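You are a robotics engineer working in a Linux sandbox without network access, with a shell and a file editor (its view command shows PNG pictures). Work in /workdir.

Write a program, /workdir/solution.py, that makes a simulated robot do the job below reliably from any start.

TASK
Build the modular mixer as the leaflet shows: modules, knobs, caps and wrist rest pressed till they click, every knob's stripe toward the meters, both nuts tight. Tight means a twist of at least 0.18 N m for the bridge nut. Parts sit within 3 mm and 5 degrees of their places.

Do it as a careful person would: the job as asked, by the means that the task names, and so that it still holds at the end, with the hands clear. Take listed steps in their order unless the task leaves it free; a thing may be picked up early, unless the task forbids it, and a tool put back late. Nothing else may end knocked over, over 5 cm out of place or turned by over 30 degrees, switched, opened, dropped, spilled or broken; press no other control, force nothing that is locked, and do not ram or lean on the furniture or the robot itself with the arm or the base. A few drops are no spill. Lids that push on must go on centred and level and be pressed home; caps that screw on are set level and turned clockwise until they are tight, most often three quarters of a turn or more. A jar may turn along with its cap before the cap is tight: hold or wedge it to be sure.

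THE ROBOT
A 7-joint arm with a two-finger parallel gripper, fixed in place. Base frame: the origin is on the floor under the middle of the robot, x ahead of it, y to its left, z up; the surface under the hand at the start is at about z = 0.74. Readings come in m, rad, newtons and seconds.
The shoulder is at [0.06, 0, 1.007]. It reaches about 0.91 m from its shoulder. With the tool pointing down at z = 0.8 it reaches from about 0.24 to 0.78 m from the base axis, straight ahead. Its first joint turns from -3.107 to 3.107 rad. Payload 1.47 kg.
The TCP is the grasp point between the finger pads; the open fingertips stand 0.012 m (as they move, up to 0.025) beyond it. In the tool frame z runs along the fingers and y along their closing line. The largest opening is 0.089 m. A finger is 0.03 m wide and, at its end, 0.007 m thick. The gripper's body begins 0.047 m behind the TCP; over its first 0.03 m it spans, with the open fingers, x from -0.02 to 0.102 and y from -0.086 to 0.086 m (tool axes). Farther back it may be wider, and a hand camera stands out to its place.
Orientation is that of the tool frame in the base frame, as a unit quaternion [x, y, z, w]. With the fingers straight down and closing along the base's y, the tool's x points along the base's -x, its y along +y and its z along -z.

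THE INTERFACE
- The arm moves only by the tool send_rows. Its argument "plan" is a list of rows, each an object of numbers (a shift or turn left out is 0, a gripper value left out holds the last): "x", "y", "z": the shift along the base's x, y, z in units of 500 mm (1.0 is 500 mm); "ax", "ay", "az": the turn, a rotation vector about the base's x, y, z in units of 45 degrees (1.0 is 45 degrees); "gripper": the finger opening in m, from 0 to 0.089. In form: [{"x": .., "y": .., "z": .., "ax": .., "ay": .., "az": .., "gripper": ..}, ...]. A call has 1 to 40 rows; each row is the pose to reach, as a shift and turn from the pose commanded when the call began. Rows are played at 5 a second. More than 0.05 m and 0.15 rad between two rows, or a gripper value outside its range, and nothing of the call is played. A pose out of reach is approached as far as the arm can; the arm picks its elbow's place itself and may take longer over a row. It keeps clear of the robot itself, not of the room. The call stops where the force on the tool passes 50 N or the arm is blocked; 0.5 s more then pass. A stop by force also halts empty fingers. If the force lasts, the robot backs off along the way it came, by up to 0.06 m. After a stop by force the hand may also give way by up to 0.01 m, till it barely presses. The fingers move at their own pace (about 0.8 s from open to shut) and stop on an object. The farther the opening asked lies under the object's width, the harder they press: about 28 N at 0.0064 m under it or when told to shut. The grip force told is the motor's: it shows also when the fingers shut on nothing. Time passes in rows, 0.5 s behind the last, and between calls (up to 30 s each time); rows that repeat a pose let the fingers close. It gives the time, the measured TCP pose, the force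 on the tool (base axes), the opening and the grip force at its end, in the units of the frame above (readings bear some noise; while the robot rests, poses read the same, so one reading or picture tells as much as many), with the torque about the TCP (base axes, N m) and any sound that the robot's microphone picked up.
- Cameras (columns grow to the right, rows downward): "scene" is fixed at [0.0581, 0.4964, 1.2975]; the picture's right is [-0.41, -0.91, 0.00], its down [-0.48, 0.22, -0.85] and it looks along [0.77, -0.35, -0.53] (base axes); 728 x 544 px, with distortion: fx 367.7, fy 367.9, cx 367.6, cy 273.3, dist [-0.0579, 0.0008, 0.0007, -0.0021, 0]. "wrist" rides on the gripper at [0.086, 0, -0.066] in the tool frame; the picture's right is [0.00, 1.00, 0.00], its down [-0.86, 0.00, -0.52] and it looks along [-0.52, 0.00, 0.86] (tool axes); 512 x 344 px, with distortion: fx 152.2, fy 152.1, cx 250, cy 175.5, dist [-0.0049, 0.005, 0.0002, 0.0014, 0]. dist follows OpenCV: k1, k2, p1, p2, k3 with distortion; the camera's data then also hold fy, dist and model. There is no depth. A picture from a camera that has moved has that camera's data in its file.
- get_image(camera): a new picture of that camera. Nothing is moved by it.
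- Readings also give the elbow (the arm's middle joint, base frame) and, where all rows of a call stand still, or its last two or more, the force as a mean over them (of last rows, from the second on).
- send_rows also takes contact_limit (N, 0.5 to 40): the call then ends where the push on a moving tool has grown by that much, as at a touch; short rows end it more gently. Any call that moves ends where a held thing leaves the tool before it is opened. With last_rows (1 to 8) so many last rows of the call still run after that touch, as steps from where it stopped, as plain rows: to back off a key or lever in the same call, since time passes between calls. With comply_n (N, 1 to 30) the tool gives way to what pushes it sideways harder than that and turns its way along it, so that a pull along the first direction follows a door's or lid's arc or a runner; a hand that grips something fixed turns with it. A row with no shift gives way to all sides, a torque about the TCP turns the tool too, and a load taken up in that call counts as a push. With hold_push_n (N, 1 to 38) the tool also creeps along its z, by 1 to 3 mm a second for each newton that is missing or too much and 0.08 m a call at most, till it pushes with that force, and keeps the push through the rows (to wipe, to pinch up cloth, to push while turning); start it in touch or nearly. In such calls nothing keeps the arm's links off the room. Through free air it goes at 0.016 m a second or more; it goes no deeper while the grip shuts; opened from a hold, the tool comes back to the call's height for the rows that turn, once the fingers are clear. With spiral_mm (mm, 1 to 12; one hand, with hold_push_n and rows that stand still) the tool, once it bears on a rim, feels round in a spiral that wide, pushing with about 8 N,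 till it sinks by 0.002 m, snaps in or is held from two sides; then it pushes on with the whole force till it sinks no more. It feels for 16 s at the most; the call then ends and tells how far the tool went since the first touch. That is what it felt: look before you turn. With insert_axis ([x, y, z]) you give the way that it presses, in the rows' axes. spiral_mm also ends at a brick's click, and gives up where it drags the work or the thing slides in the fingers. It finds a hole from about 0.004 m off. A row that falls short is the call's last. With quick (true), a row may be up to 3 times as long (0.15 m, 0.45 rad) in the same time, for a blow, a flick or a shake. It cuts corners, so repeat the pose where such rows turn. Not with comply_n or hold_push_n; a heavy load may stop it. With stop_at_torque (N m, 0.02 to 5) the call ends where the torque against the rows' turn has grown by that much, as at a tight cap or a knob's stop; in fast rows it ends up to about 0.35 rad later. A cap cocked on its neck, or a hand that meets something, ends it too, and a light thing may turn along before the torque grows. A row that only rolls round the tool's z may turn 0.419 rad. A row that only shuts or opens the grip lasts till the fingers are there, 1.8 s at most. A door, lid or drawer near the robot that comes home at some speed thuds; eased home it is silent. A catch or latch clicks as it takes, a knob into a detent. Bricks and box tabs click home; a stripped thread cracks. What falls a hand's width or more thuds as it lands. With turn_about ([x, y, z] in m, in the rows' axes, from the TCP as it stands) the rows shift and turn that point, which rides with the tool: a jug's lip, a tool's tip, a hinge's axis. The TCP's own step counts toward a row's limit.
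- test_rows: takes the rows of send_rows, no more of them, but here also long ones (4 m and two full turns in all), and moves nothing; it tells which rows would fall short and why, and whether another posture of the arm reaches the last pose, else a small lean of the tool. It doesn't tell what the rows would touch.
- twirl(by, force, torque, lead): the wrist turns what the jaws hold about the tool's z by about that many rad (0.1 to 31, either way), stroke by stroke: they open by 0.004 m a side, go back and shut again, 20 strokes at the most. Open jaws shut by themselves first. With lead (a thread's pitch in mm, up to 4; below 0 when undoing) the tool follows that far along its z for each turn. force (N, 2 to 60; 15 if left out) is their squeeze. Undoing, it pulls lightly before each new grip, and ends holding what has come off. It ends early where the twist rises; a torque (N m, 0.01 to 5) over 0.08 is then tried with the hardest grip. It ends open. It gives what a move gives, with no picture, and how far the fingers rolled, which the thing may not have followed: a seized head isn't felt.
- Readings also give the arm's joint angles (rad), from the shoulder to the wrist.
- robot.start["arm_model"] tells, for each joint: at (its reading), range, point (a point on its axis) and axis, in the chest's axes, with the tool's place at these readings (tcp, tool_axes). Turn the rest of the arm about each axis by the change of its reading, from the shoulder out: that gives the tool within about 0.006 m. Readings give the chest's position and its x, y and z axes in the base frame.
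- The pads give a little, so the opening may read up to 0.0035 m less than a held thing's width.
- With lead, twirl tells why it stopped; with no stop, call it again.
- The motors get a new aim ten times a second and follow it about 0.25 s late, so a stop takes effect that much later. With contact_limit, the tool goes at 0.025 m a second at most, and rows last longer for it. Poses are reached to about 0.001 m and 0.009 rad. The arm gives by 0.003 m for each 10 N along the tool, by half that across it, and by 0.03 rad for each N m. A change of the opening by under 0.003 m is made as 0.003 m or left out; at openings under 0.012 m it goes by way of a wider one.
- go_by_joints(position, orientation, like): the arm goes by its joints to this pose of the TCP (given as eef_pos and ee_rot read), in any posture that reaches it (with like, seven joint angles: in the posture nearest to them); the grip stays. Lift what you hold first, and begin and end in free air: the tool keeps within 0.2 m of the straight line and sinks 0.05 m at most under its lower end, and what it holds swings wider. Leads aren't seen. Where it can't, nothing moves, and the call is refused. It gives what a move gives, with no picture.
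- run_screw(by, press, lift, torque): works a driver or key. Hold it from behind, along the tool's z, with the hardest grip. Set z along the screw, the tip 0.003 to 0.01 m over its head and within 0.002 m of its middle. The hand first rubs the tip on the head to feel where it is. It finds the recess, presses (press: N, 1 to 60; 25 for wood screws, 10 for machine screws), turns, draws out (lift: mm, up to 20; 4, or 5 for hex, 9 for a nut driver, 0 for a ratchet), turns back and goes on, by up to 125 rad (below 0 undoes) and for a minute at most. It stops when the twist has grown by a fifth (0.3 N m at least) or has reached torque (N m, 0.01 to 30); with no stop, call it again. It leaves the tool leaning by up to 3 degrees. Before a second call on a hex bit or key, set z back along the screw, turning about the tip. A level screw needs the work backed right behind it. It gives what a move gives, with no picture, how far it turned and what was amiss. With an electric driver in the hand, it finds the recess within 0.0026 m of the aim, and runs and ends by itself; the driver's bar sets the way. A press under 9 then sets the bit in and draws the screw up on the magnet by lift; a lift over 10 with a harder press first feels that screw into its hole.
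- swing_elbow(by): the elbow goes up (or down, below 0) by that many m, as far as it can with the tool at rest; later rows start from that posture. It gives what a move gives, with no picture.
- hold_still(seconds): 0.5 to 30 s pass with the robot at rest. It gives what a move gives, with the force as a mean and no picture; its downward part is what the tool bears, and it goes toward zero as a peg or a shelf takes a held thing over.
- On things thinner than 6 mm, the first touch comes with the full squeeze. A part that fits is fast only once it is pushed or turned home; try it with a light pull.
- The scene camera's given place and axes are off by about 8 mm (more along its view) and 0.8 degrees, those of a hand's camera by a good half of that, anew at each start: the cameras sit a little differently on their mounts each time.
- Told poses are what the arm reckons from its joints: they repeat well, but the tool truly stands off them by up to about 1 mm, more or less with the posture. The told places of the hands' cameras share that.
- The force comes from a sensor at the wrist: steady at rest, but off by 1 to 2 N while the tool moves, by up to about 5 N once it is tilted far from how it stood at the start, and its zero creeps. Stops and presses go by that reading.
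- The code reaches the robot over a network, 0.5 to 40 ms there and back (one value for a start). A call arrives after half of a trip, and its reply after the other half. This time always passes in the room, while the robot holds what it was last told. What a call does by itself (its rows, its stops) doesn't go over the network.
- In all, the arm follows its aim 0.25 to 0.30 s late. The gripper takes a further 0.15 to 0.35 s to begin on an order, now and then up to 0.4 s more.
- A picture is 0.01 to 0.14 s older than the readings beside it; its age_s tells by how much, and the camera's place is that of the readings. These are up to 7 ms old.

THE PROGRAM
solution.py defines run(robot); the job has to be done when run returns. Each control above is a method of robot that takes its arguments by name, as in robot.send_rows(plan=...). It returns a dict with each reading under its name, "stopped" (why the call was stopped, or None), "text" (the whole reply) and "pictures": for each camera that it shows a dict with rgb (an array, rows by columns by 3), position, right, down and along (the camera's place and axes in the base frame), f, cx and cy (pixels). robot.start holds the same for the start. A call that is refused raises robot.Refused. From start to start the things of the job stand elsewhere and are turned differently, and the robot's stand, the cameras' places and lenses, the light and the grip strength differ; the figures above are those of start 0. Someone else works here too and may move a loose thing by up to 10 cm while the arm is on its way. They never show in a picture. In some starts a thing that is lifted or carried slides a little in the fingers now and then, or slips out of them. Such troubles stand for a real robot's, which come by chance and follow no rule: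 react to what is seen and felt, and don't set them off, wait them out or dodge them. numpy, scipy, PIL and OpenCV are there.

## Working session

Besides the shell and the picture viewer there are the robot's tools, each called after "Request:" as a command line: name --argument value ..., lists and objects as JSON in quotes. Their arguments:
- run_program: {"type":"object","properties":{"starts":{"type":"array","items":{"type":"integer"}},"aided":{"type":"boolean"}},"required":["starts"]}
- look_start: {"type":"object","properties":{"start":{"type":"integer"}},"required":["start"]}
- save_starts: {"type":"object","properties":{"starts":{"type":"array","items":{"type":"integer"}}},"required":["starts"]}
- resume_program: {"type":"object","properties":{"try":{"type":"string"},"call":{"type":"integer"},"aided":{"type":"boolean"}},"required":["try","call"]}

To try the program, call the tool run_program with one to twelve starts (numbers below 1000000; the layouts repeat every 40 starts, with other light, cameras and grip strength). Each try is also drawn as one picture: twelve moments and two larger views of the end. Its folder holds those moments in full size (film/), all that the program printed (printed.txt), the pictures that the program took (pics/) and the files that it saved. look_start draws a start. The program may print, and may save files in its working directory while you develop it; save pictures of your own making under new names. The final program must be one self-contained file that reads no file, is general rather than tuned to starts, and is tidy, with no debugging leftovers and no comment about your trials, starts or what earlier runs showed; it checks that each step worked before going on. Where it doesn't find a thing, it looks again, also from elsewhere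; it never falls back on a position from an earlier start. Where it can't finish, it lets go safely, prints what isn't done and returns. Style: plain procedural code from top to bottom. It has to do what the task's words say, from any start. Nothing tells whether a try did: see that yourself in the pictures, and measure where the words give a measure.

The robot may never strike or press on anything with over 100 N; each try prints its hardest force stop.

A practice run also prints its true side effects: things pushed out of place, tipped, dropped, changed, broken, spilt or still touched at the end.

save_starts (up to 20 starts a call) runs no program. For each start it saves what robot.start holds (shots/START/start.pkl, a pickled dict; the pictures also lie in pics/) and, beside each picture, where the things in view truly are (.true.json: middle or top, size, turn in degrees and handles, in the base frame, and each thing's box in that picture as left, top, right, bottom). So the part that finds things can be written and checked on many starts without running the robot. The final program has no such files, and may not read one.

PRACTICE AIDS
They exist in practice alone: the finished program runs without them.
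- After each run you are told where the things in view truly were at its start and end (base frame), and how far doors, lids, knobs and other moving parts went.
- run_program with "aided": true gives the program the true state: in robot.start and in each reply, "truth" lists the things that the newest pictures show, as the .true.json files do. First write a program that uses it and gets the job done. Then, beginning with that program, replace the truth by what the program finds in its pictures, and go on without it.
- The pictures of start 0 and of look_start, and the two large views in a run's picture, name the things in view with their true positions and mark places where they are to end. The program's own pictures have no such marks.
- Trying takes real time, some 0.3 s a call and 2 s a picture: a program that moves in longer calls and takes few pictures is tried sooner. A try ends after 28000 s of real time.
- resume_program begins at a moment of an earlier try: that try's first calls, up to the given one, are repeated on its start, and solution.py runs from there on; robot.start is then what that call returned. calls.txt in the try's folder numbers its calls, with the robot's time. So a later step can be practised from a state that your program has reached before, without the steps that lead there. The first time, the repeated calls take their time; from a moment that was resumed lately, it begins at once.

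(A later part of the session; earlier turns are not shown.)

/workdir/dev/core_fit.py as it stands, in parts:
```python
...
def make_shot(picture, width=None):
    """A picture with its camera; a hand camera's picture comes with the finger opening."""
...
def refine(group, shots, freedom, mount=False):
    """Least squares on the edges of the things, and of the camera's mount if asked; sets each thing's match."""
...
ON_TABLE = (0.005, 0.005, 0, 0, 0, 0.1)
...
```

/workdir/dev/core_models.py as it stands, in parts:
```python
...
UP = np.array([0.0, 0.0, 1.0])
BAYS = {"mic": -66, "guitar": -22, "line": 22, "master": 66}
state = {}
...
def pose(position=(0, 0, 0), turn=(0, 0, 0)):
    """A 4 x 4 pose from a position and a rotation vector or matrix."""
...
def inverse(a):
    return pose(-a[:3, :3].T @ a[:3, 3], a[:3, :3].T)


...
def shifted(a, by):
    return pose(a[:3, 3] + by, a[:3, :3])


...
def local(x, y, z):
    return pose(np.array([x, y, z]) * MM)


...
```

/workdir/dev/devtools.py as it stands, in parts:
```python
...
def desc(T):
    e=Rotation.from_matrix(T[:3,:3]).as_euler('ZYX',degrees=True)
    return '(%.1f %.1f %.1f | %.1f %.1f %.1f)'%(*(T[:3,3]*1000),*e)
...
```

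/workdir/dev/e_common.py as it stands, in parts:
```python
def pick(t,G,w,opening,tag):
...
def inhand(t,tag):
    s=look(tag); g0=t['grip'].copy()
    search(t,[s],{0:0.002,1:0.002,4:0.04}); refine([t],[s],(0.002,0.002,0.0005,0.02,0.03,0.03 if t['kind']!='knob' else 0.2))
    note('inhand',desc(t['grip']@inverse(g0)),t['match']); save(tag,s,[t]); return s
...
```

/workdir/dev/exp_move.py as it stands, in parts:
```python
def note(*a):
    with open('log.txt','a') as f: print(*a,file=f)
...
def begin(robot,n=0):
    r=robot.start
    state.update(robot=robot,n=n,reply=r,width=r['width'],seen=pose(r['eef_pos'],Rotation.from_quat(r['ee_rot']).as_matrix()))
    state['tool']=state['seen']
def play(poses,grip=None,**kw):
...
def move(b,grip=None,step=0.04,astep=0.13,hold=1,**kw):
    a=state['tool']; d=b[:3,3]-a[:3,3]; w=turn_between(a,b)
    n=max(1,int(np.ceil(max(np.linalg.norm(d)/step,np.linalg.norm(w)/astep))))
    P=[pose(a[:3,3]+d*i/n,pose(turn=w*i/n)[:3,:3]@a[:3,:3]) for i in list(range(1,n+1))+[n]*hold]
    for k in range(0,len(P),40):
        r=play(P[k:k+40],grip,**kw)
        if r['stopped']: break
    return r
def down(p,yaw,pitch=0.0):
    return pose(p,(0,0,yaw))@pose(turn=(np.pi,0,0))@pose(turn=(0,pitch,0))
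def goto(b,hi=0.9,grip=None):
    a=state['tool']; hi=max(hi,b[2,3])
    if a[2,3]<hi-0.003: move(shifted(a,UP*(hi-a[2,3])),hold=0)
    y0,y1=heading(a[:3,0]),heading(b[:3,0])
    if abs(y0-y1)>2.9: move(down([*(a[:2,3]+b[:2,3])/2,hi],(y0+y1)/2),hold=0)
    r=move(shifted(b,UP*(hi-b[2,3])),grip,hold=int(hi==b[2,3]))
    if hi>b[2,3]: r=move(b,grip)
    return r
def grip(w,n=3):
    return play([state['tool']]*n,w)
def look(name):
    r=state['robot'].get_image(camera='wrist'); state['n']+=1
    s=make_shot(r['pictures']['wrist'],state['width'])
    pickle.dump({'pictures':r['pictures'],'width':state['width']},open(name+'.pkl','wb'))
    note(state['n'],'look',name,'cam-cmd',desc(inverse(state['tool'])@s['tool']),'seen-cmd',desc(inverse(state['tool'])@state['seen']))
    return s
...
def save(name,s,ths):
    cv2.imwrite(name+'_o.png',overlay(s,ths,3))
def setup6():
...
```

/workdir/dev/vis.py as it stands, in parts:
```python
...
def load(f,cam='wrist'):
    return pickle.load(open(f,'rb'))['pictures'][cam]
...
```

```bash
cd /workdir/dev; cat exp_move.py e_common.py e2.py devtools.py mk.sh mont.py
```

```text
def note(*a):
    with open('log.txt','a') as f: print(*a,file=f)
SKIP=('time_s','eef_pos','ee_rot','wrist_force','ft_torque','width','finger_force','joint angles','elbow','chest position','chest axes',"joints allow a turn about the tool's z of",'truth')
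def brief(r):
    extra=[l[:230] for l in r['text'].split('\n') if l.split(':')[0] not in SKIP]
    return f"t{r['time_s']} p{r['eef_pos']} F{r['wrist_force']} T{r['ft_torque']} w{r['width']} g{r['finger_force']} {extra or ''}"
def call(name,**kw):
    r=getattr(state['robot'],name)(**kw); state['n']+=1
    state['reply']=r; state['width']=r['width']
    state['seen']=pose(r['eef_pos'],Rotation.from_quat(r['ee_rot']).as_matrix())
    note(state['n'],name,{k:v for k,v in kw.items() if k!='plan'} or '',brief(r))
    return r
def begin(robot,n=0):
    r=robot.start
    state.update(robot=robot,n=n,reply=r,width=r['width'],seen=pose(r['eef_pos'],Rotation.from_quat(r['ee_rot']).as_matrix()))
    state['tool']=state['seen']
def play(poses,grip=None,**kw):
    rows=[]
    for p in poses:
        row=dict(zip(('x','y','z','ax','ay','az'),map(float,np.r_[(p[:3,3]-state['tool'][:3,3])/0.5,turn_between(state['tool'],p)/(np.pi/4)])))
        if grip is not None: row['gripper']=float(grip)
        rows.append(row)
    r=call('send_rows',plan=rows,**kw)
    state['tool']=state['seen'] if r['stopped'] or 'out of reach' in r['text'] or 'hold_push_n' in kw else poses[-1]
    return r
def move(b,grip=None,step=0.04,astep=0.13,hold=1,**kw):
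    a=state['tool']; d=b[:3,3]-a[:3,3]; w=turn_between(a,b)
    n=max(1,int(np.ceil(max(np.linalg.norm(d)/step,np.linalg.norm(w)/astep))))
    P=[pose(a[:3,3]+d*i/n,pose(turn=w*i/n)[:3,:3]@a[:3,:3]) for i in list(range(1,n+1))+[n]*hold]
    for k in range(0,len(P),40):
        r=play(P[k:k+40],grip,**kw)
        if r['stopped']: break
    return r
def down(p,yaw,pitch=0.0):
    return pose(p,(0,0,yaw))@pose(turn=(np.pi,0,0))@pose(turn=(0,pitch,0))
def goto(b,hi=0.9,grip=None):
    a=state['tool']; hi=max(hi,b[2,3])
    if a[2,3]<hi-0.003: move(shifted(a,UP*(hi-a[2,3])),hold=0)
    y0,y1=heading(a[:3,0]),heading(b[:3,0])
    if abs(y0-y1)>2.9: move(down([*(a[:2,3]+b[:2,3])/2,hi],(y0+y1)/2),hold=0)
    r=move(shifted(b,UP*(hi-b[2,3])),grip,hold=int(hi==b[2,3]))
    if hi>b[2,3]: r=move(b,grip)
    return r
def grip(w,n=3):
    return play([state['tool']]*n,w)
def look(name):
    r=state['robot'].get_image(camera='wrist'); state['n']+=1
    s=make_shot(r['pictures']['wrist'],state['width'])
    pickle.dump({'pictures':r['pictures'],'width':state['width']},open(name+'.pkl','wb'))
    note(state['n'],'look',name,'cam-cmd',desc(inverse(state['tool'])@s['tool']),'seen-cmd',desc(inverse(state['tool'])@state['seen']))
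    return s
def over(target,yaw,dist=0.13,pitch=0.0,off=0.0):
    T=down([0,0,0],yaw,pitch); C=T@CAMERA_MOUNT@pose(turn=(off,0,0))
    return shifted(T,np.array(target)-C[:3,2]*dist-C[:3,3])
def save(name,s,ths):
    cv2.imwrite(name+'_o.png',overlay(s,ths,3))
def setup6():
    r=np.radians
    state['mount']=pose((-0.0001,-0.0008,-0.0053),(0.002,0.0055,0.0035))
    def lying(x,y,yaw,sg):
        R=flat(0,0,r(yaw))[:3,:3]@pose(turn=(0,sg*r(87.7),0))[:3,:3]
        return pose(np.array([x,y,0.7607])-R@MODELS['module']['middle'],R)
    W={}
    for n,k,x,y,a in [('frame','frame',0.4778,-0.0002,-90),('mic','module',0.565,0.341,-95),('master','module',0.5055,0.26,-90),('bridge','bridge',0.653,-0.315,-176.6),('rest','rest',0.356,0.442,-80.3),
      ('k0','knob',0.479,-0.229,91),('k1','knob',0.42,-0.221,-121),('k2','knob',0.67,-0.097,-10),('k3','knob',0.641,-0.035,-89),('k4','knob',0.451,-0.356,-68),('k5','knob',0.359,-0.486,-151),('k6','knob',0.29,-0.245,137),('k7','knob',0.429,-0.542,90),
      ('c0','cap',0.625,-0.23,-44),('c1','cap',0.334,-0.189,-47),('c2','cap',0.309,0.096,-168),('c3','cap',0.316,-0.07,63),('n0','nut',0.305,-0.001,0),('n1','nut',0.57,-0.165,0)]:
        W[n]={'kind':k,'pose':flat(x,y,r(a)),'name':n}
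    W['guitar']={'kind':'module','pose':lying(0.472,0.183,-98,-1),'name':'guitar'}; W['line']={'kind':'module','pose':lying(0.511,0.452,-101,-1),'name':'line'}
    things[:]=W.values(); return W
def pick(t,G,w,opening,tag):
    # G: tool pose in the part's frame with its origin at the shut fingertips
    T=t['pose']@G@pose((0,0,-fingertip(w)))
    goto(shifted(T,-T[:3,2]*0.05),grip=0.07)
    s=look(tag+'a'); fit_lying(t,[s],0.003,0.03); note('fit',t['name'],desc(t['pose']),t['match']); save(tag+'a',s,[t])
    state['tool']=s['tool']
    T=t['pose']@G@pose((0,0,-fingertip(w)))
    move(shifted(T,-T[:3,2]*0.03),opening,hold=3)
    move(T,step=0.01,hold=1)
    grip(0.0,4)
    t['grip']=inverse(state['tool'])@t['pose']
    r=move(shifted(T,UP*0.05),step=0.015,hold=2)
    if r['stopped']:
        del t['grip']; note('SLIP'); grip(0.07,5); s=look(tag+'s'); fit_lying(t,[s],0.012,0.15); save(tag+'s',s,[t])
        return pick(t,G,w,opening,tag)
    inhand(t,tag+'b')
def inhand(t,tag):
    s=look(tag); g0=t['grip'].copy()
    search(t,[s],{0:0.002,1:0.002,4:0.04}); refine([t],[s],(0.002,0.002,0.0005,0.02,0.03,0.03 if t['kind']!='knob' else 0.2))
    note('inhand',desc(t['grip']@inverse(g0)),t['match']); save(tag,s,[t]); return s
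def steps(n,d,lim=35):
    for i in range(n):
        r=move(shifted(state['tool'],-UP*d),step=0.001,hold=2)
        if r['wrist_force'][2]>lim or 'click' in r['text']: break
def run(robot):
    begin(robot,30); W=setup6(); fr=W['frame']
    steps(10,0.0015)
    steps(2,0.001)
    t=W['mic']; grip(0.022); t['pose']=fr['pose']@local(BAYS['mic'],-2,7.5)
    move(shifted(state['tool'],UP*0.05),0.06); s=look('mice'); refine([t],[s],(0.002,0.002,0.002,0.02,0.02,0.02)); note('seated',desc(inverse(fr['pose'])@t['pose']),t['match'])
    for name in ('master',):
        t=W[name]
        pick(t,down([0,-0.003,0.040],0),0.006,0.022,name)
        seat=lambda: fr['pose']@local(BAYS[name],-3,7.5)
        goto(shifted(seat(),UP*0.05)@inverse(t['grip']),0.9)
        s=inhand(t,name+'c'); refine([fr],[s],ON_TABLE); note('frame',desc(fr['pose']),fr['match']); save(name+'c',s,[t,fr])
        state['tool']=s['tool']
        move(shifted(seat(),UP*0.04)@inverse(t['grip']),step=0.01)
        move(shifted(seat(),UP*0.002)@inverse(t['grip']),step=0.002,contact_limit=5)
        note('seat z',(seat()@inverse(t['grip']))[2,3])
        inhand(t,name+'d')
        for f in (4,8,16,25):
            r=play([state['tool']]*10,hold_push_n=f)
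            if 'click' in r['text']: break
        inhand(t,name+'e')
        grip(0.022); del t['grip']; t['pose']=seat()
        move(shifted(state['tool'],UP*0.05),0.06); s=look(name+'f'); refine([t],[s],(0.002,0.002,0.002,0.02,0.02,0.02)); note('seated',desc(inverse(fr['pose'])@t['pose']),t['match'])
import pickle,glob,sys,time
def overlay(shot,ths,scale=3,crop=None):
    im=cv2.resize((255*(np.clip(shot['rgb'],0,255)/255)**0.7).astype(np.uint8)[...,::-1],None,fx=scale,fy=scale,interpolation=cv2.INTER_CUBIC).copy()
    allu=[]
    for t in ths:
        if t.get('pose') is None: continue
        P,_=edge_points(t,shot)
        if not len(P): continue
        u=(project(shot,P)+0.5)*scale-0.5; allu.append(u)
        for a in u: cv2.circle(im,(int(a[0]*16),int(a[1]*16)),14,(0,255,0) if 'grip' not in t else (255,0,255),-1,cv2.LINE_AA,4)
    if crop and allu:
        u=np.vstack(allu); c=(u.min(0)+u.max(0))/2
        im=cv2.getRectSubPix(im,crop,(float(c[0]),float(c[1])))
    return im
def tile(ims,cols,name='t.png'):
    h=max(i.shape[0] for i in ims); w=max(i.shape[1] for i in ims)
    ims=[cv2.copyMakeBorder(i,0,h-i.shape[0],0,w-i.shape[1],0) for i in ims]
    while len(ims)%cols: ims.append(np.zeros_like(ims[0]))
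    cv2.imwrite('/workdir/v/'+name,np.vstack([np.hstack(ims[i:i+cols]) for i in range(0,len(ims),cols)]))
def desc(T):
    e=Rotation.from_matrix(T[:3,:3]).as_euler('ZYX',degrees=True)
    return '(%.1f %.1f %.1f | %.1f %.1f %.1f)'%(*(T[:3,3]*1000),*e)
np.set_printoptions(precision=4,suppress=True,linewidth=200)
def edge_report(pairs,radius=1.2,minn=15):
    # pairs: (thing, shot); solves each straight edge's offset in the part's frame
    G={}
    for t,s in pairs:
        P,gain,st=edge_profiles(t,s,4)
        if not len(P): continue
        off,w=edge_shifts(st,radius); T=place_in(t,s); Pl=apply(inverse(T),P); gl=gain@T[:3,:3]
        E=MODELS[t['kind']]['edges']
        for p,g,o,ww in zip(Pl,gl,off,w):
            dd=np.linalg.norm(E[:,:3]-p,axis=1); i=dd.argmin()
            if dd[i]>1e-6:
                c=MODELS[t['kind']]['cones']; c=c[np.argmin(np.hypot(c[:,0]-p[0],c[:,1]-p[1]))]
                r=np.r_[p[:2]-c[:2],0]; r/=np.linalg.norm(r)
                G.setdefault(('cone',round(c[0]*1e3),round(c[1]*1e3),'hi' if p[2]>(c[2]+c[4])/2 else 'lo'),[]).append(([g[0],g[1],g@r],o,ww)); continue
            d=E[i,3:6]; k=np.abs(d).argmax()
            if t['kind'] in('knob','nut') and abs(p[:2]@d[:2])<1e-6:
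                r=np.r_[p[:2],0]; rr=np.linalg.norm(r)
                G.setdefault(('ring r,z',round(rr*1e3,1),round(p[2]*1e3,1)),[]).append(([g@r/rr,g[2]],o,ww)); continue
            if abs(d[k])<0.999: continue
            ax=[j for j in range(3) if j!=k]
            G.setdefault(('xyz'[ax[0]]+'xyz'[ax[1]],round(p[ax[0]]*1e3,1),round(p[ax[1]]*1e3,1)),[]).append((g[ax],o,ww))
    for k in sorted(G,key=str):
        if len(G[k])<minn: continue
        A=np.array([a for a,_,_ in G[k]])*1e-3; b=np.array([a for _,a,_ in G[k]]); w=np.array([a for _,_,a in G[k]]); x=np.zeros(A.shape[1])
        for it in range(8):
            W=w/(1+((b-A@x)/0.6)**2); x=np.linalg.solve(A.T@(A*W[:,None])+0.5*np.eye(len(x)),A.T@(W*b))
        print(*k,'n',len(b),'w %.2f'%w.mean(),'off',np.round(x,2),'mad %.2f -> %.2f'%(np.median(np.abs(b)),np.median(np.abs(b-A@x))))
cd /workdir/dev; cat core_models.py core_fit.py devtools.py exp_move.py "$@" > ../solution.py
import cv2,numpy as np,sys
# mont.py out cols scale [crop x0,y0,x1,y1] files...
out=sys.argv[1]; cols=int(sys.argv[2]); sc=float(sys.argv[3]); a=sys.argv[4:]
crop=None
if ',' in a[0]: crop=list(map(int,a[0].split(','))); a=a[1:]
ims=[]
for f in a:
    im=cv2.imread(f)
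    if crop: im=im[crop[1]:crop[3],crop[0]:crop[2]]
    im=cv2.resize(im,None,fx=sc,fy=sc,interpolation=cv2.INTER_CUBIC)
    im=(255*(im/255.)**0.75).astype(np.uint8)
    cv2.putText(im,f.split('/')[-1][:-4],(5,15),0,0.5,(0,255,255),1)
    ims.append(im)
h=max(i.shape[0] for i in ims); w=max(i.shape[1] for i in ims)
ims=[cv2.copyMakeBorder(i,0,h-i.shape[0],0,w-i.shape[1],0) for i in ims]
while len(ims)%cols: ims.append(np.zeros_like(ims[0]))
cv2.imwrite(out,np.vstack([np.hstack(ims[i:i+cols]) for i in range(0,len(ims),cols)]))
```

View /workdir/start0/pics/000_scene.png

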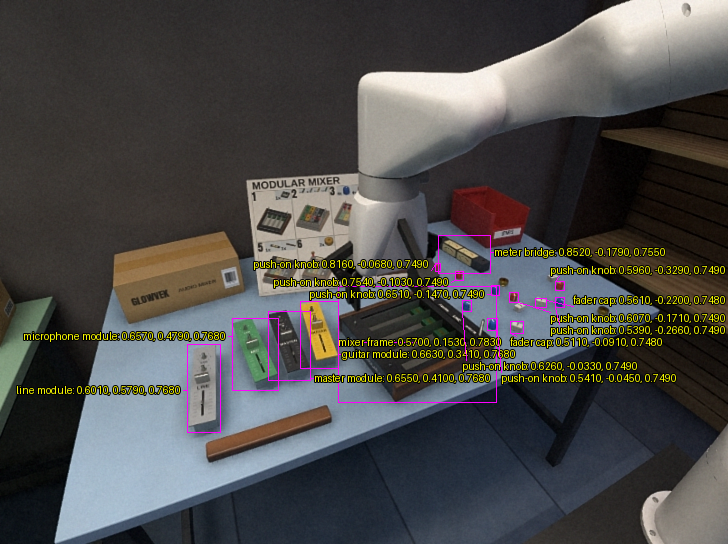

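```bash
cd /workdir; ls runs/008_start6 runs/008_start6/pics | head -80; cat runs/008_start6/log.txt | cut -c1-330 | tail -60; ls shots/6 shots/6/pics; ls pics v
```

```text
runs/008_start6:
calls.txt
film
film.png
log.txt
mastera.pkl
mastera_o.png
masterb.pkl
masterb_o.png
masterc.pkl
masterc_o.png
masterd.pkl
masterd_o.png
mastere.pkl
mastere_o.png
masterf.pkl
masters.pkl
masters_o.png
mice.pkl
pics
printed.txt
solution.py

runs/008_start6/pics:
057_wrist.json
057_wrist.png
061_wrist.json
061_wrist.png
069_wrist.json
069_wrist.png
073_wrist.json
073_wrist.png
080_wrist.json
080_wrist.png
084_wrist.json
084_wrist.png
088_wrist.json
088_wrist.png
095_wrist.json
095_wrist.png
098_wrist.json
098_wrist.png
31 send_rows  t46.5 p[0.472, 0.0666, 0.8135] F[-4.3, -0.7, 7.6] T[-0.04, 0.04, 0.01] w0.0079 g28.1 ['mean force: [-4.33, -0.68, 7.71]', 'heard: snap']
32 send_rows  t47.8 p[0.472, 0.0667, 0.8123] F[-4.6, -1.1, 8.9] T[0.02, 0.11, -0.01] w0.0079 g28.5 ['mean force: [-4.42, -0.96, 8.64]']
33 send_rows  t49.1 p[0.472, 0.0666, 0.8122] F[-5.9, -1.4, 11.5] T[0.04, 0.13, -0.01] w0.0079 g28.2 ['mean force: [-5.79, -1.36, 11.46]']
34 send_rows  t50.5 p[0.472, 0.0665, 0.8122] F[-7.9, -1.9, 15.9] T[0.09, 0.18, 0.0] w0.0079 g27.7 ['mean force: [-7.98, -1.92, 15.97]']
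35 send_rows  t51.8 p[0.472, 0.0665, 0.8122] F[-8.9, -2.0, 18.1] T[0.07, 0.21, 0.0] w0.0079 g28.1 ['mean force: [-8.94, -2.06, 18.14]']
36 send_rows  t53.2 p[0.4721, 0.0665, 0.8122] F[-11.1, -2.4, 22.6] T[0.06, 0.25, -0.01] w0.0079 g28.1 ['mean force: [-11.13, -2.39, 22.68]']
37 send_rows  t54.5 p[0.4721, 0.0665, 0.8122] F[-12.1, -2.6, 24.9] T[0.07, 0.29, 0.01] w0.0079 g27.6 ['mean force: [-12.11, -2.6, 24.83]']
38 send_rows  t55.9 p[0.4721, 0.0666, 0.8121] F[-14.2, -2.9, 29.2] T[0.03, 0.33, 0.0] w0.0079 g28.1 ['mean force: [-14.22, -2.89, 29.25]']
39 send_rows  t57.2 p[0.4721, 0.0666, 0.812] F[-15.2, -2.8, 31.2] T[-0.03, 0.34, -0.01] w0.0079 g27.4 ['mean force: [-15.17, -2.86, 31.25]']
40 send_rows  t58.2 p[0.4721, 0.0666, 0.8112] F[-1.4, -0.5, 1.1] T[-0.1, -0.06, -0.1] w0.0079 g28.0 ['stops so far: 1, the hardest at 50 N', 'stopped in row 3: the force on the tool passed its limit at 50 N (the readings are from after the stop); the commanded pose is now the measured one']
41 send_rows  t59.5 p[0.4722, 0.0666, 0.8112] F[-4.5, -0.4, 3.5] T[0.13, 0.0, 0.11] w0.0079 g28.0 ['mean force: [-4.2, -0.64, 3.43]', 'stops so far: 1, the hardest at 50 N']
42 send_rows  t60.8 p[0.4722, 0.0667, 0.8111] F[-4.1, -2.4, 5.5] T[-0.19, 0.02, -0.11] w0.0079 g27.8 ['mean force: [-4.17, -1.66, 5.07]', 'stops so far: 1, the hardest at 50 N']
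43 send_rows  t62.8 p[0.4721, 0.0667, 0.8111] F[0.3, -0.1, 0.1] T[0.0, 0.03, -0.01] w0.0216 g0.0 ['mean force: [0.16, -0.03, -0.25]', 'stops so far: 1, the hardest at 50 N']
44 send_rows  t64.0 p[0.4724, 0.0665, 0.8592] F[0.1, 0.0, -0.3] T[0.02, 0.01, 0.0] w0.0595 g0.1 ['stops so far: 1, the hardest at 50 N']
45 look mice cam-cmd (0.1 -1.1 0.8 | -0.0 0.1 -0.1) seen-cmd (0.1 -0.3 -0.0 | -0.0 0.1 -0.1)
seated (-65.4 -2.0 6.9 | 0.2 -2.2 0.2) 0.8222309577329685
46 send_rows  t65.0 p[0.4727, 0.0662, 0.9005] F[0.5, -0.3, 0.0] T[0.05, 0.06, 0.0] w0.0595 g0.0 ['stops so far: 1, the hardest at 50 N']
47 send_rows  t66.5 p[0.5036, 0.2608, 0.8992] F[0.2, -0.1, 0.0] T[0.01, 0.01, 0.0] w0.0696 g0.1 ['stops so far: 1, the hardest at 50 N']
48 send_rows  t67.6 p[0.5032, 0.26, 0.8542] F[0.1, -0.2, 0.1] T[0.03, 0.02, 0.01] w0.0696 g0.1 ['stops so far: 1, the hardest at 50 N']
49 look mastera cam-cmd (0.1 -1.4 0.9 | -0.1 0.2 -0.0) seen-cmd (0.0 -0.7 0.5 | -0.2 0.2 -0.1)
fit master (505.9 259.6 740.0 | -89.8 0.0 0.0) 0.7778787732507889
50 send_rows  t69.1 p[0.5022, 0.2598, 0.8348] F[0.2, -0.1, 0.2] T[0.03, 0.02, 0.0] w0.0216 g0.0 ['mean force: [0.2, -0.06, -0.15]', 'stops so far: 1, the hardest at 50 N']
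51 send_rows  t70.7 p[0.5019, 0.2596, 0.8049] F[0.1, -0.2, 0.2] T[0.04, 0.02, 0.0] w0.0216 g0.1 ['stops so far: 1, the hardest at 50 N']
52 send_rows  t72.6 p[0.5019, 0.2596, 0.805] F[0.4, -0.2, 0.2] T[0.04, 0.03, -0.02] w0.0079 g28.0 ['mean force: [0.28, -0.24, 0.2]', 'stops so far: 1, the hardest at 50 N']
53 send_rows  t73.9 p[0.5018, 0.2595, 0.8548] F[0.1, -0.3, 0.0] T[0.05, 0.03, 0.0] w0.0 g22.2 ['stops so far: 1, the hardest at 50 N', 'stopped in row 5: the held thing left the tool; the commanded pose is now the measured one']
SLIP
54 send_rows  t76.3 p[0.5019, 0.2597, 0.8549] F[0.1, -0.2, 0.0] T[0.03, 0.02, -0.01] w0.0701 g0.1 ['mean force: [0.07, -0.14, 0.06]', 'stops so far: 1, the hardest at 50 N']
55 look masters cam-cmd (-0.2 -0.7 0.4 | -0.0 0.0 -0.0) seen-cmd (-0.2 -0.1 -0.1 | 0.0 0.0 0.0)
56 send_rows  t77.3 p[0.5013, 0.2594, 0.9003] F[0.2, -0.3, -0.2] T[0.05, 0.05, -0.01] w0.0701 g0.0 ['stops so far: 1, the hardest at 50 N']
57 send_rows  t78.2 p[0.5046, 0.2606, 0.8992] F[-0.2, -0.2, -0.2] T[0.05, -0.01, -0.01] w0.0701 g0.1 ['stops so far: 1, the hardest at 50 N']
58 send_rows  t79.3 p[0.5039, 0.2602, 0.8544] F[0.2, -0.2, 0.1] T[0.04, 0.04, 0.0] w0.0701 g0.0 ['stops so far: 1, the hardest at 50 N']
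59 look mastera cam-cmd (-0.2 -0.1 0.9 | -0.2 0.0 -0.1) seen-cmd (0.1 0.7 0.2 | -0.2 0.0 -0.0)
fit master (507.7 260.6 740.0 | -89.6 0.0 0.0) 0.7661222743942496
60 send_rows  t81.3 p[0.5043, 0.2605, 0.8361] F[-0.1, -0.1, 0.1] T[0.04, -0.01, -0.02] w0.0216 g0.1 ['mean force: [-0.01, -0.14, -0.09]', 'stops so far: 1, the hardest at 50 N']
61 send_rows  t82.9 p[0.5044, 0.2606, 0.8055] F[-0.1, -0.2, 0.0] T[0.04, -0.02, 0.0] w0.0216 g0.1 ['stops so far: 1, the hardest at 50 N']
62 send_rows  t84.6 p[0.5043, 0.2607, 0.8055] F[-0.4, -0.2, -0.1] T[0.05, -0.02, 0.0] w0.0079 g27.7 ['mean force: [-0.33, -0.23, 0.02]', 'stops so far: 1, the hardest at 50 N']
63 send_rows  t86.4 p[0.5042, 0.2607, 0.8557] F[0.0, -0.2, -2.4] T[0.05, 0.02, -0.02] w0.0079 g28.4 ['mean force: [-0.1, -0.26, -2.35]', 'stops so far: 1, the hardest at 50 N']
64 look masterb cam-cmd (0.1 -0.3 -0.5 | 0.3 0.0 -0.1) seen-cmd (-0.1 0.5 -1.0 | 0.3 -0.0 -0.2)
inhand (-0.4 0.2 0.5 | -0.1 0.0 0.1) 0.8630379326012577
65 send_rows  t87.4 p[0.504, 0.2602, 0.9009] F[-0.1, -0.3, -2.6] T[0.04, -0.01, -0.02] w0.0079 g27.8 ['stops so far: 1, the hardest at 50 N']
66 send_rows  t89.8 p[0.4717, -0.0674, 0.9015] F[-0.1, -0.1, -2.4] T[0.04, -0.01, -0.01] w0.0079 g27.9 ['stops so far: 1, the hardest at 50 N']
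67 send_rows  t90.7 p[0.4717, -0.0663, 0.8635] F[0.1, -0.2, -2.4] T[0.04, 0.02, -0.02] w0.0079 g27.8 ['stops so far: 1, the hardest at 50 N']
68 look masterc cam-cmd (-0.2 -0.6 -0.3 | 0.3 -0.0 0.1) seen-cmd (-0.3 0.3 -0.9 | 0.3 -0.1 0.1)
inhand (0.0 -0.0 0.0 | -0.0 -0.1 -0.0) 0.7946451323654431
frame (477.9 -0.3 740.0 | -90.0 -0.0 0.0) 0.8255191539802652
69 send_rows  t92.1 p[0.4716, -0.0668, 0.853] F[0.2, -0.3, -2.5] T[0.05, 0.03, -0.01] w0.0079 g27.8 ['stops so far: 1, the hardest at 50 N']
70 send_rows {'contact_limit': 5} t95.3 p[0.472, -0.0666, 0.8322] F[1.2, 0.5, -3.6] T[0.07, -0.08, 0.01] w0.0079 g27.8 ['stops so far: 1, the hardest at 50 N', "stopped in row 13: the force on the tool changed by as much as was asked; the commanded pose now lies on the row's line, as far along as the tool got"]
seat z 0.8125972618029889
71 look masterd cam-cmd (-0.1 -0.6 0.7 | -0.0 0.1 0.0) seen-cmd (0.0 0.0 0.0 | 0.0 0.0 0.0)
inhand (0.2 0.0 -0.0 | 0.1 -0.1 0.1) 0.6719836285660221
72 send_rows {'hold_push_n': 4} t97.9 p[0.472, -0.0667, 0.8313] F[0.3, 2.3, 1.5] T[0.17, -0.04, -0.01] w0.0079 g28.1 ['mean force: [0.1, 2.15, 1.45]', 'stops so far: 1, the hardest at 50 N']
73 send_rows {'hold_push_n': 8} t100.5 p[0.472, -0.0667, 0.8308] F[-1.7, 2.6, 5.6] T[0.18, 0.0, -0.01] w0.0079 g27.6 ['mean force: [-1.56, 2.48, 5.31]', 'stops so far: 1, the hardest at 50 N']
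74 send_rows {'hold_push_n': 16} t103.0 p[0.4718, -0.0667, 0.8156] F[-3.0, 2.3, 7.6] T[0.18, 0.03, 0.0] w0.0079 g28.1 ['mean force: [-2.99, 2.58, 7.42]', 'stops so far: 1, the hardest at 50 N']
75 send_rows {'hold_push_n': 25} t105.6 p[0.4722, -0.0664, 0.8125] F[-9.8, 3.7, 22.3] T[0.04, 0.24, -0.02] w0.0079 g28.2 ['mean force: [-9.21, 3.58, 20.86]', 'heard: snap', 'stops so far: 1, the hardest at 50 N']
76 look mastere cam-cmd (0.1 -0.5 0.3 | -0.1 0.1 -0.0) seen-cmd (0.0 0.0 0.0 | 0.0 0.0 0.0)
inhand (-2.4 0.0 -0.1 | -0.1 2.7 -0.1) 0.7171413056073379
77 send_rows  t108.1 p[0.4722, -0.0664, 0.8125] F[0.1, -0.3, 0.1] T[0.06, 0.02, 0.0] w0.0216 g0.0 ['mean force: [0.17, -0.17, -0.26]', 'stops so far: 1, the hardest at 50 N']
78 send_rows  t109.2 p[0.4715, -0.0673, 0.8514] F[0.0, -0.3, -0.1] T[0.04, 0.01, -0.01] w0.0595 g0.1 ['stops so far: 1, the hardest at 50 N']
79 look masterf cam-cmd (0.8 -0.1 11.7 | -0.1 0.1 -0.1) seen-cmd (0.9 0.7 11.1 | 0.0 -0.1 -0.1)
seated (67.6 -3.0 8.1 | 0.6 -3.1 -0.5) 0.7570389902368477
shots/6:
pics
start.pkl

shots/6/pics:
000_scene.json
000_scene.png
000_scene.true.json
000_wrist.json
000_wrist.png
000_wrist.true.json
pics:

v:
all.txt
m0.png
m12.png
m16.png
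m20.png
m24.png
m28.png
m32.png
m36.png
m4.png
m8.png
t.png
t2.png
```

```bash
cd /workdir; python3 -c "
import json
d=json.load(open('shots/6/pics/000_scene.true.json'))
for t in (d if isinstance(d,list) else d.items()): print(t)
" | cut -c1-400; cat dev/e1.py; tail -5 runs/008_start6/calls.txt | cut -c1-200; cat runs/008_start6/printed.txt | tail -20 | cut -c1-300
```

```text
('time_s', 0.0)
('things', [{'name': 'mixer frame', 'centre': [0.478, 0.0, 0.783], 'size': [0.236, 0.249, 0.085], 'yaw': -90.0, 'tilt': 0, 'foot_top_z': [0.74, 0.825], 'box': [398, 196, 543, 301]}, {'name': 'meter bridge', 'centre': [0.653, -0.315, 0.755], 'size': [0.208, 0.036, 0.03], 'yaw': -177.0, 'tilt': 0, 'foot_top_z': [0.74, 0.77], 'box': [457, 171, 521, 205]}, {'name': 'microphone module', 'centre': [0.56
def pick(t,G,w,opening,tag):
    # G: tool pose in the part's frame with its origin at the shut fingertips
    T=t['pose']@G@pose((0,0,-fingertip(w)))
    goto(shifted(T,-T[:3,2]*0.05),grip=0.07)
    s=look(tag+'a'); fit_lying(t,[s],0.003,0.03); note('fit',t['name'],desc(t['pose']),t['match']); save(tag+'a',s,[t])
    T=t['pose']@G@pose((0,0,-fingertip(w)))
    move(shifted(T,-T[:3,2]*0.03),opening,hold=3)
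    move(T,step=0.01,hold=1)
    grip(0.0,4)
    t['grip']=inverse(T)@t['pose']
    move(shifted(T,UP*0.06),step=0.015,hold=2)
    inhand(t,tag+'b')
def inhand(t,tag):
    s=look(tag); g0=t['grip'].copy()
    search(t,[s],{0:0.002,1:0.002,4:0.04}); refine([t],[s],(0.002,0.002,0.0005,0.02,0.03,0.03 if t['kind']!='knob' else 0.2))
    note('inhand',desc(t['grip']@inverse(g0)),t['match']); save(tag,s,[t]); return s
def steps(n,d,lim=35):
    for i in range(n):
        r=move(shifted(state['tool'],-UP*d),step=0.001,hold=2)
        if r['wrist_force'][2]>lim or 'click' in r['text']: break
def run(robot):
    begin(robot); W=setup6(); fr=W['frame']
    move(down([0.45,0.2,1.0],2.3)); move(down([0.45,0.1,1.0],0))
    for name in ('mic','master'):
        t=W[name]
        pick(t,down([0,-0.003,0.040],0 if name=='mic' else np.pi),0.006,0.022,name)
        seat=lambda: fr['pose']@local(BAYS[name],-2,7.5)
        goto(shifted(seat(),UP*0.05)@inverse(t['grip']),0.92)
        s=inhand(t,name+'c'); refine([fr],[s],ON_TABLE); note('frame',desc(fr['pose']),fr['match']); save(name+'c',s,[t,fr])
        state['tool']=s['tool']
        move(shifted(seat(),UP*0.04)@inverse(t['grip']),step=0.01)
        move(shifted(seat(),UP*0.008)@inverse(t['grip']),step=0.002,contact_limit=5)
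        note('seat z',(seat()@inverse(t['grip']))[2,3])
        steps(14,0.0015)
        look(name+'d')
        grip(0.022); del t['grip']; t['pose']=seat()
        move(shifted(state['tool'],UP*0.05),0.06); s=look(name+'e'); refine([t],[s],(0.002,0.002,0.002,0.02,0.02,0.02)); note('seated',desc(inverse(fr['pose'])@t['pose']),t['match'])
75 105.6 s send_rows
76 105.6 s get_image
77 108.1 s send_rows
78 109.2 s send_rows
79 109.2 s get_image
```

View /workdir/runs/008_start6/film.png

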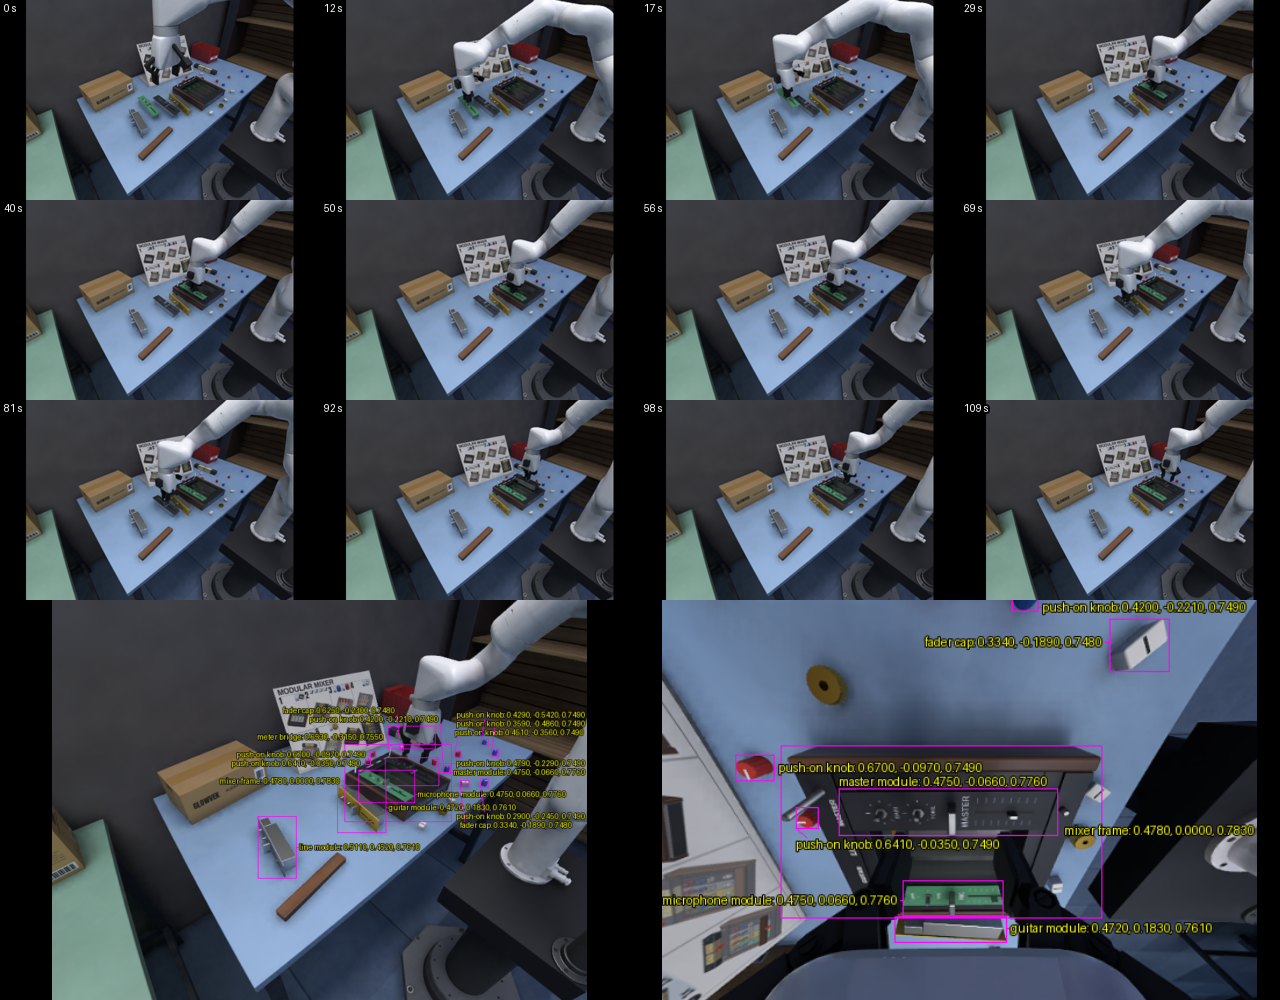

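```bash
cd /workdir/dev; cat >> exp_move.py <<'EOF'
def truth(r,near,rad=0.02):
    tr=r.get('truth') or []
    if isinstance(tr,dict): tr=tr.get('things',[])
    for t in tr:
        if np.linalg.norm(np.array(t['centre'][:2])-near[:2])<rad: note('   TRUTH',t['name'],t['centre'],t['yaw'],t['tilt'],t.get('foot_top_z'))
EOF
python3 - <<'EOF'
s=open('exp_move.py').read()
s=s.replace("""    s=make_shot(r['pictures']['wrist'],state['width'])
""","""    s=make_shot(r['pictures']['wrist'],state['width']); state['last_look']=r
""")
open('exp_move.py','w').write(s)
EOF
cat > e3.py <<'EOF'
def put(t,seat,tag,target,hover=0.025,forces=(8,14,20,26)):
    goto(shifted(seat(),UP*hover)@inverse(t['grip']),0.89)
    s=inhand(t,tag+'c'); refine([target],[s],ON_TABLE); note('target',desc(target['pose']),target['match']); save(tag+'c',s,[t,target])
    truth(state['last_look'],t['pose'][:3,3]); note('fit',desc(t['pose']))
    state['tool']=s['tool']
    move(shifted(seat(),UP*0.016)@inverse(t['grip']),step=0.01)
    r=move(shifted(seat(),-UP*0.002)@inverse(t['grip']),step=0.001,contact_limit=3)
    note('above seat',(state['seen']@t['grip']-seat())[2,3]*1000)
    for f in forces:
        r=play([state['tool']]*6,hold_push_n=f)
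        note('above seat',(state['seen']@t['grip']-seat())[2,3]*1000)
        if 'heard' in r['text']: break
    grip(0.028); del t['grip']; t['pose']=seat()
    move(shifted(state['tool'],UP*0.05),0.06); s=look(tag+'f'); refine([t],[s],(0.002,0.002,0.002,0,0,0.2)); note('seated',desc(inverse(seat())@t['pose']),t['match']); save(tag+'f',s,[t])
    truth(state['last_look'],t['pose'][:3,3]); note('seat',desc(seat()))
def run(robot):
    begin(robot,79); W=setup6(); fr=W['frame']
    for n in ('mic','master'): W[n]['pose']=fr['pose']@local(BAYS[n],-3,7.7)
    move(shifted(state['tool'],UP*0.04))
    for name,mod,y,dx,dyaw,g in (('k0','mic',62,0,0,0),('k1','mic',28,0,15,np.pi/2),('k2','master',62,1.5,0,np.pi/2)):
        t=W[name]; m=W[mod]
        pick(t,down([0,0,0.004],g),0.018,0.032,name)
        put(t,lambda: m['pose']@local(dx,y,38.5)@pose(turn=(0,0,np.radians(dyaw))),name,m)
    for name,mod,dx in (('c0','mic',0),('c1','master',1.0)):
        t=W[name]; m=W[mod]
        pick(t,down([0,0,0.004],np.pi/2),0.016,0.03,name)
        put(t,lambda: m['pose']@local(dx,-58,38),name,m)
EOF
sh mk.sh e_common.py e3.py
```

```text
(no output)
```

Request:
resume_program --try "008_start6" --call 79 --aided true

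```text
start 6: the program ran to its end; ended at 257 s after 102 calls; force stops 1, the hardest at 50 N; side effects: none; picture: runs/009_start6/film.png
truly, at the start (base frame, m): mixer frame middle [0.478, 0.0, 0.783], turned -90.0 degrees; meter bridge middle [0.653, -0.315, 0.755], turned -177.0 degrees; microphone module middle [0.565, 0.341, 0.768], turned -95.0 degrees; guitar module middle [0.472, 0.183, 0.761], turned -98.0 degrees; line module middle [0.511, 0.452, 0.761], turned -101.0 degrees; master module middle [0.505, 0.26, 0.768], turned -90.0 degrees; push-on knob middle [0.479, -0.229, 0.749], turned 91.0 degrees; push-on knob middle [0.451, -0.356, 0.749], turned -68.0 degrees; push-on knob middle [0.67, -0.097, 0.749], turned -10.0 degrees; push-on knob middle [0.641, -0.035, 0.749], turned -89.0 degrees; push-on knob middle [0.359, -0.486, 0.749], turned -151.0 degrees; push-on knob middle [0.29, -0.245, 0.749], turned 137.0 degrees; push-on knob middle [0.429, -0.542, 0.749], turned 90.0 degrees; push-on knob middle [0.42, -0.221, 0.749], turned -121.0 degrees; fader cap middle [0.625, -0.23, 0.748], turned -44.0 degrees; fader cap middle [0.334, -0.189, 0.748], turned -47.0 degrees
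truly, at the end (base frame, m): mixer frame middle [0.478, 0.0, 0.783], turned -90.0 degrees; meter bridge middle [0.653, -0.315, 0.755], turned -177.0 degrees; microphone module middle [0.475, 0.066, 0.776], turned -90.0 degrees; guitar module middle [0.472, 0.183, 0.761], turned -98.0 degrees; line module middle [0.511, 0.452, 0.761], turned -101.0 degrees; master module middle [0.475, -0.066, 0.776], turned -90.0 degrees; push-on knob middle [0.537, 0.066, 0.795], turned -91.0 degrees; push-on knob middle [0.451, -0.356, 0.749], turned -68.0 degrees; push-on knob middle [0.537, -0.066, 0.795], turned -111.0 degrees; push-on knob middle [0.641, -0.035, 0.749], turned -89.0 degrees; push-on knob middle [0.359, -0.486, 0.749], turned -151.0 degrees; push-on knob middle [0.29, -0.245, 0.749], turned 137.0 degrees; push-on knob middle [0.429, -0.542, 0.749], turned 90.0 degrees; push-on knob middle [0.503, 0.066, 0.795], turned -74.0 degrees; fader cap middle [0.417, 0.066, 0.793], turned -89.0 degrees; fader cap middle [0.417, -0.066, 0.793], turned -89.0 degrees
```

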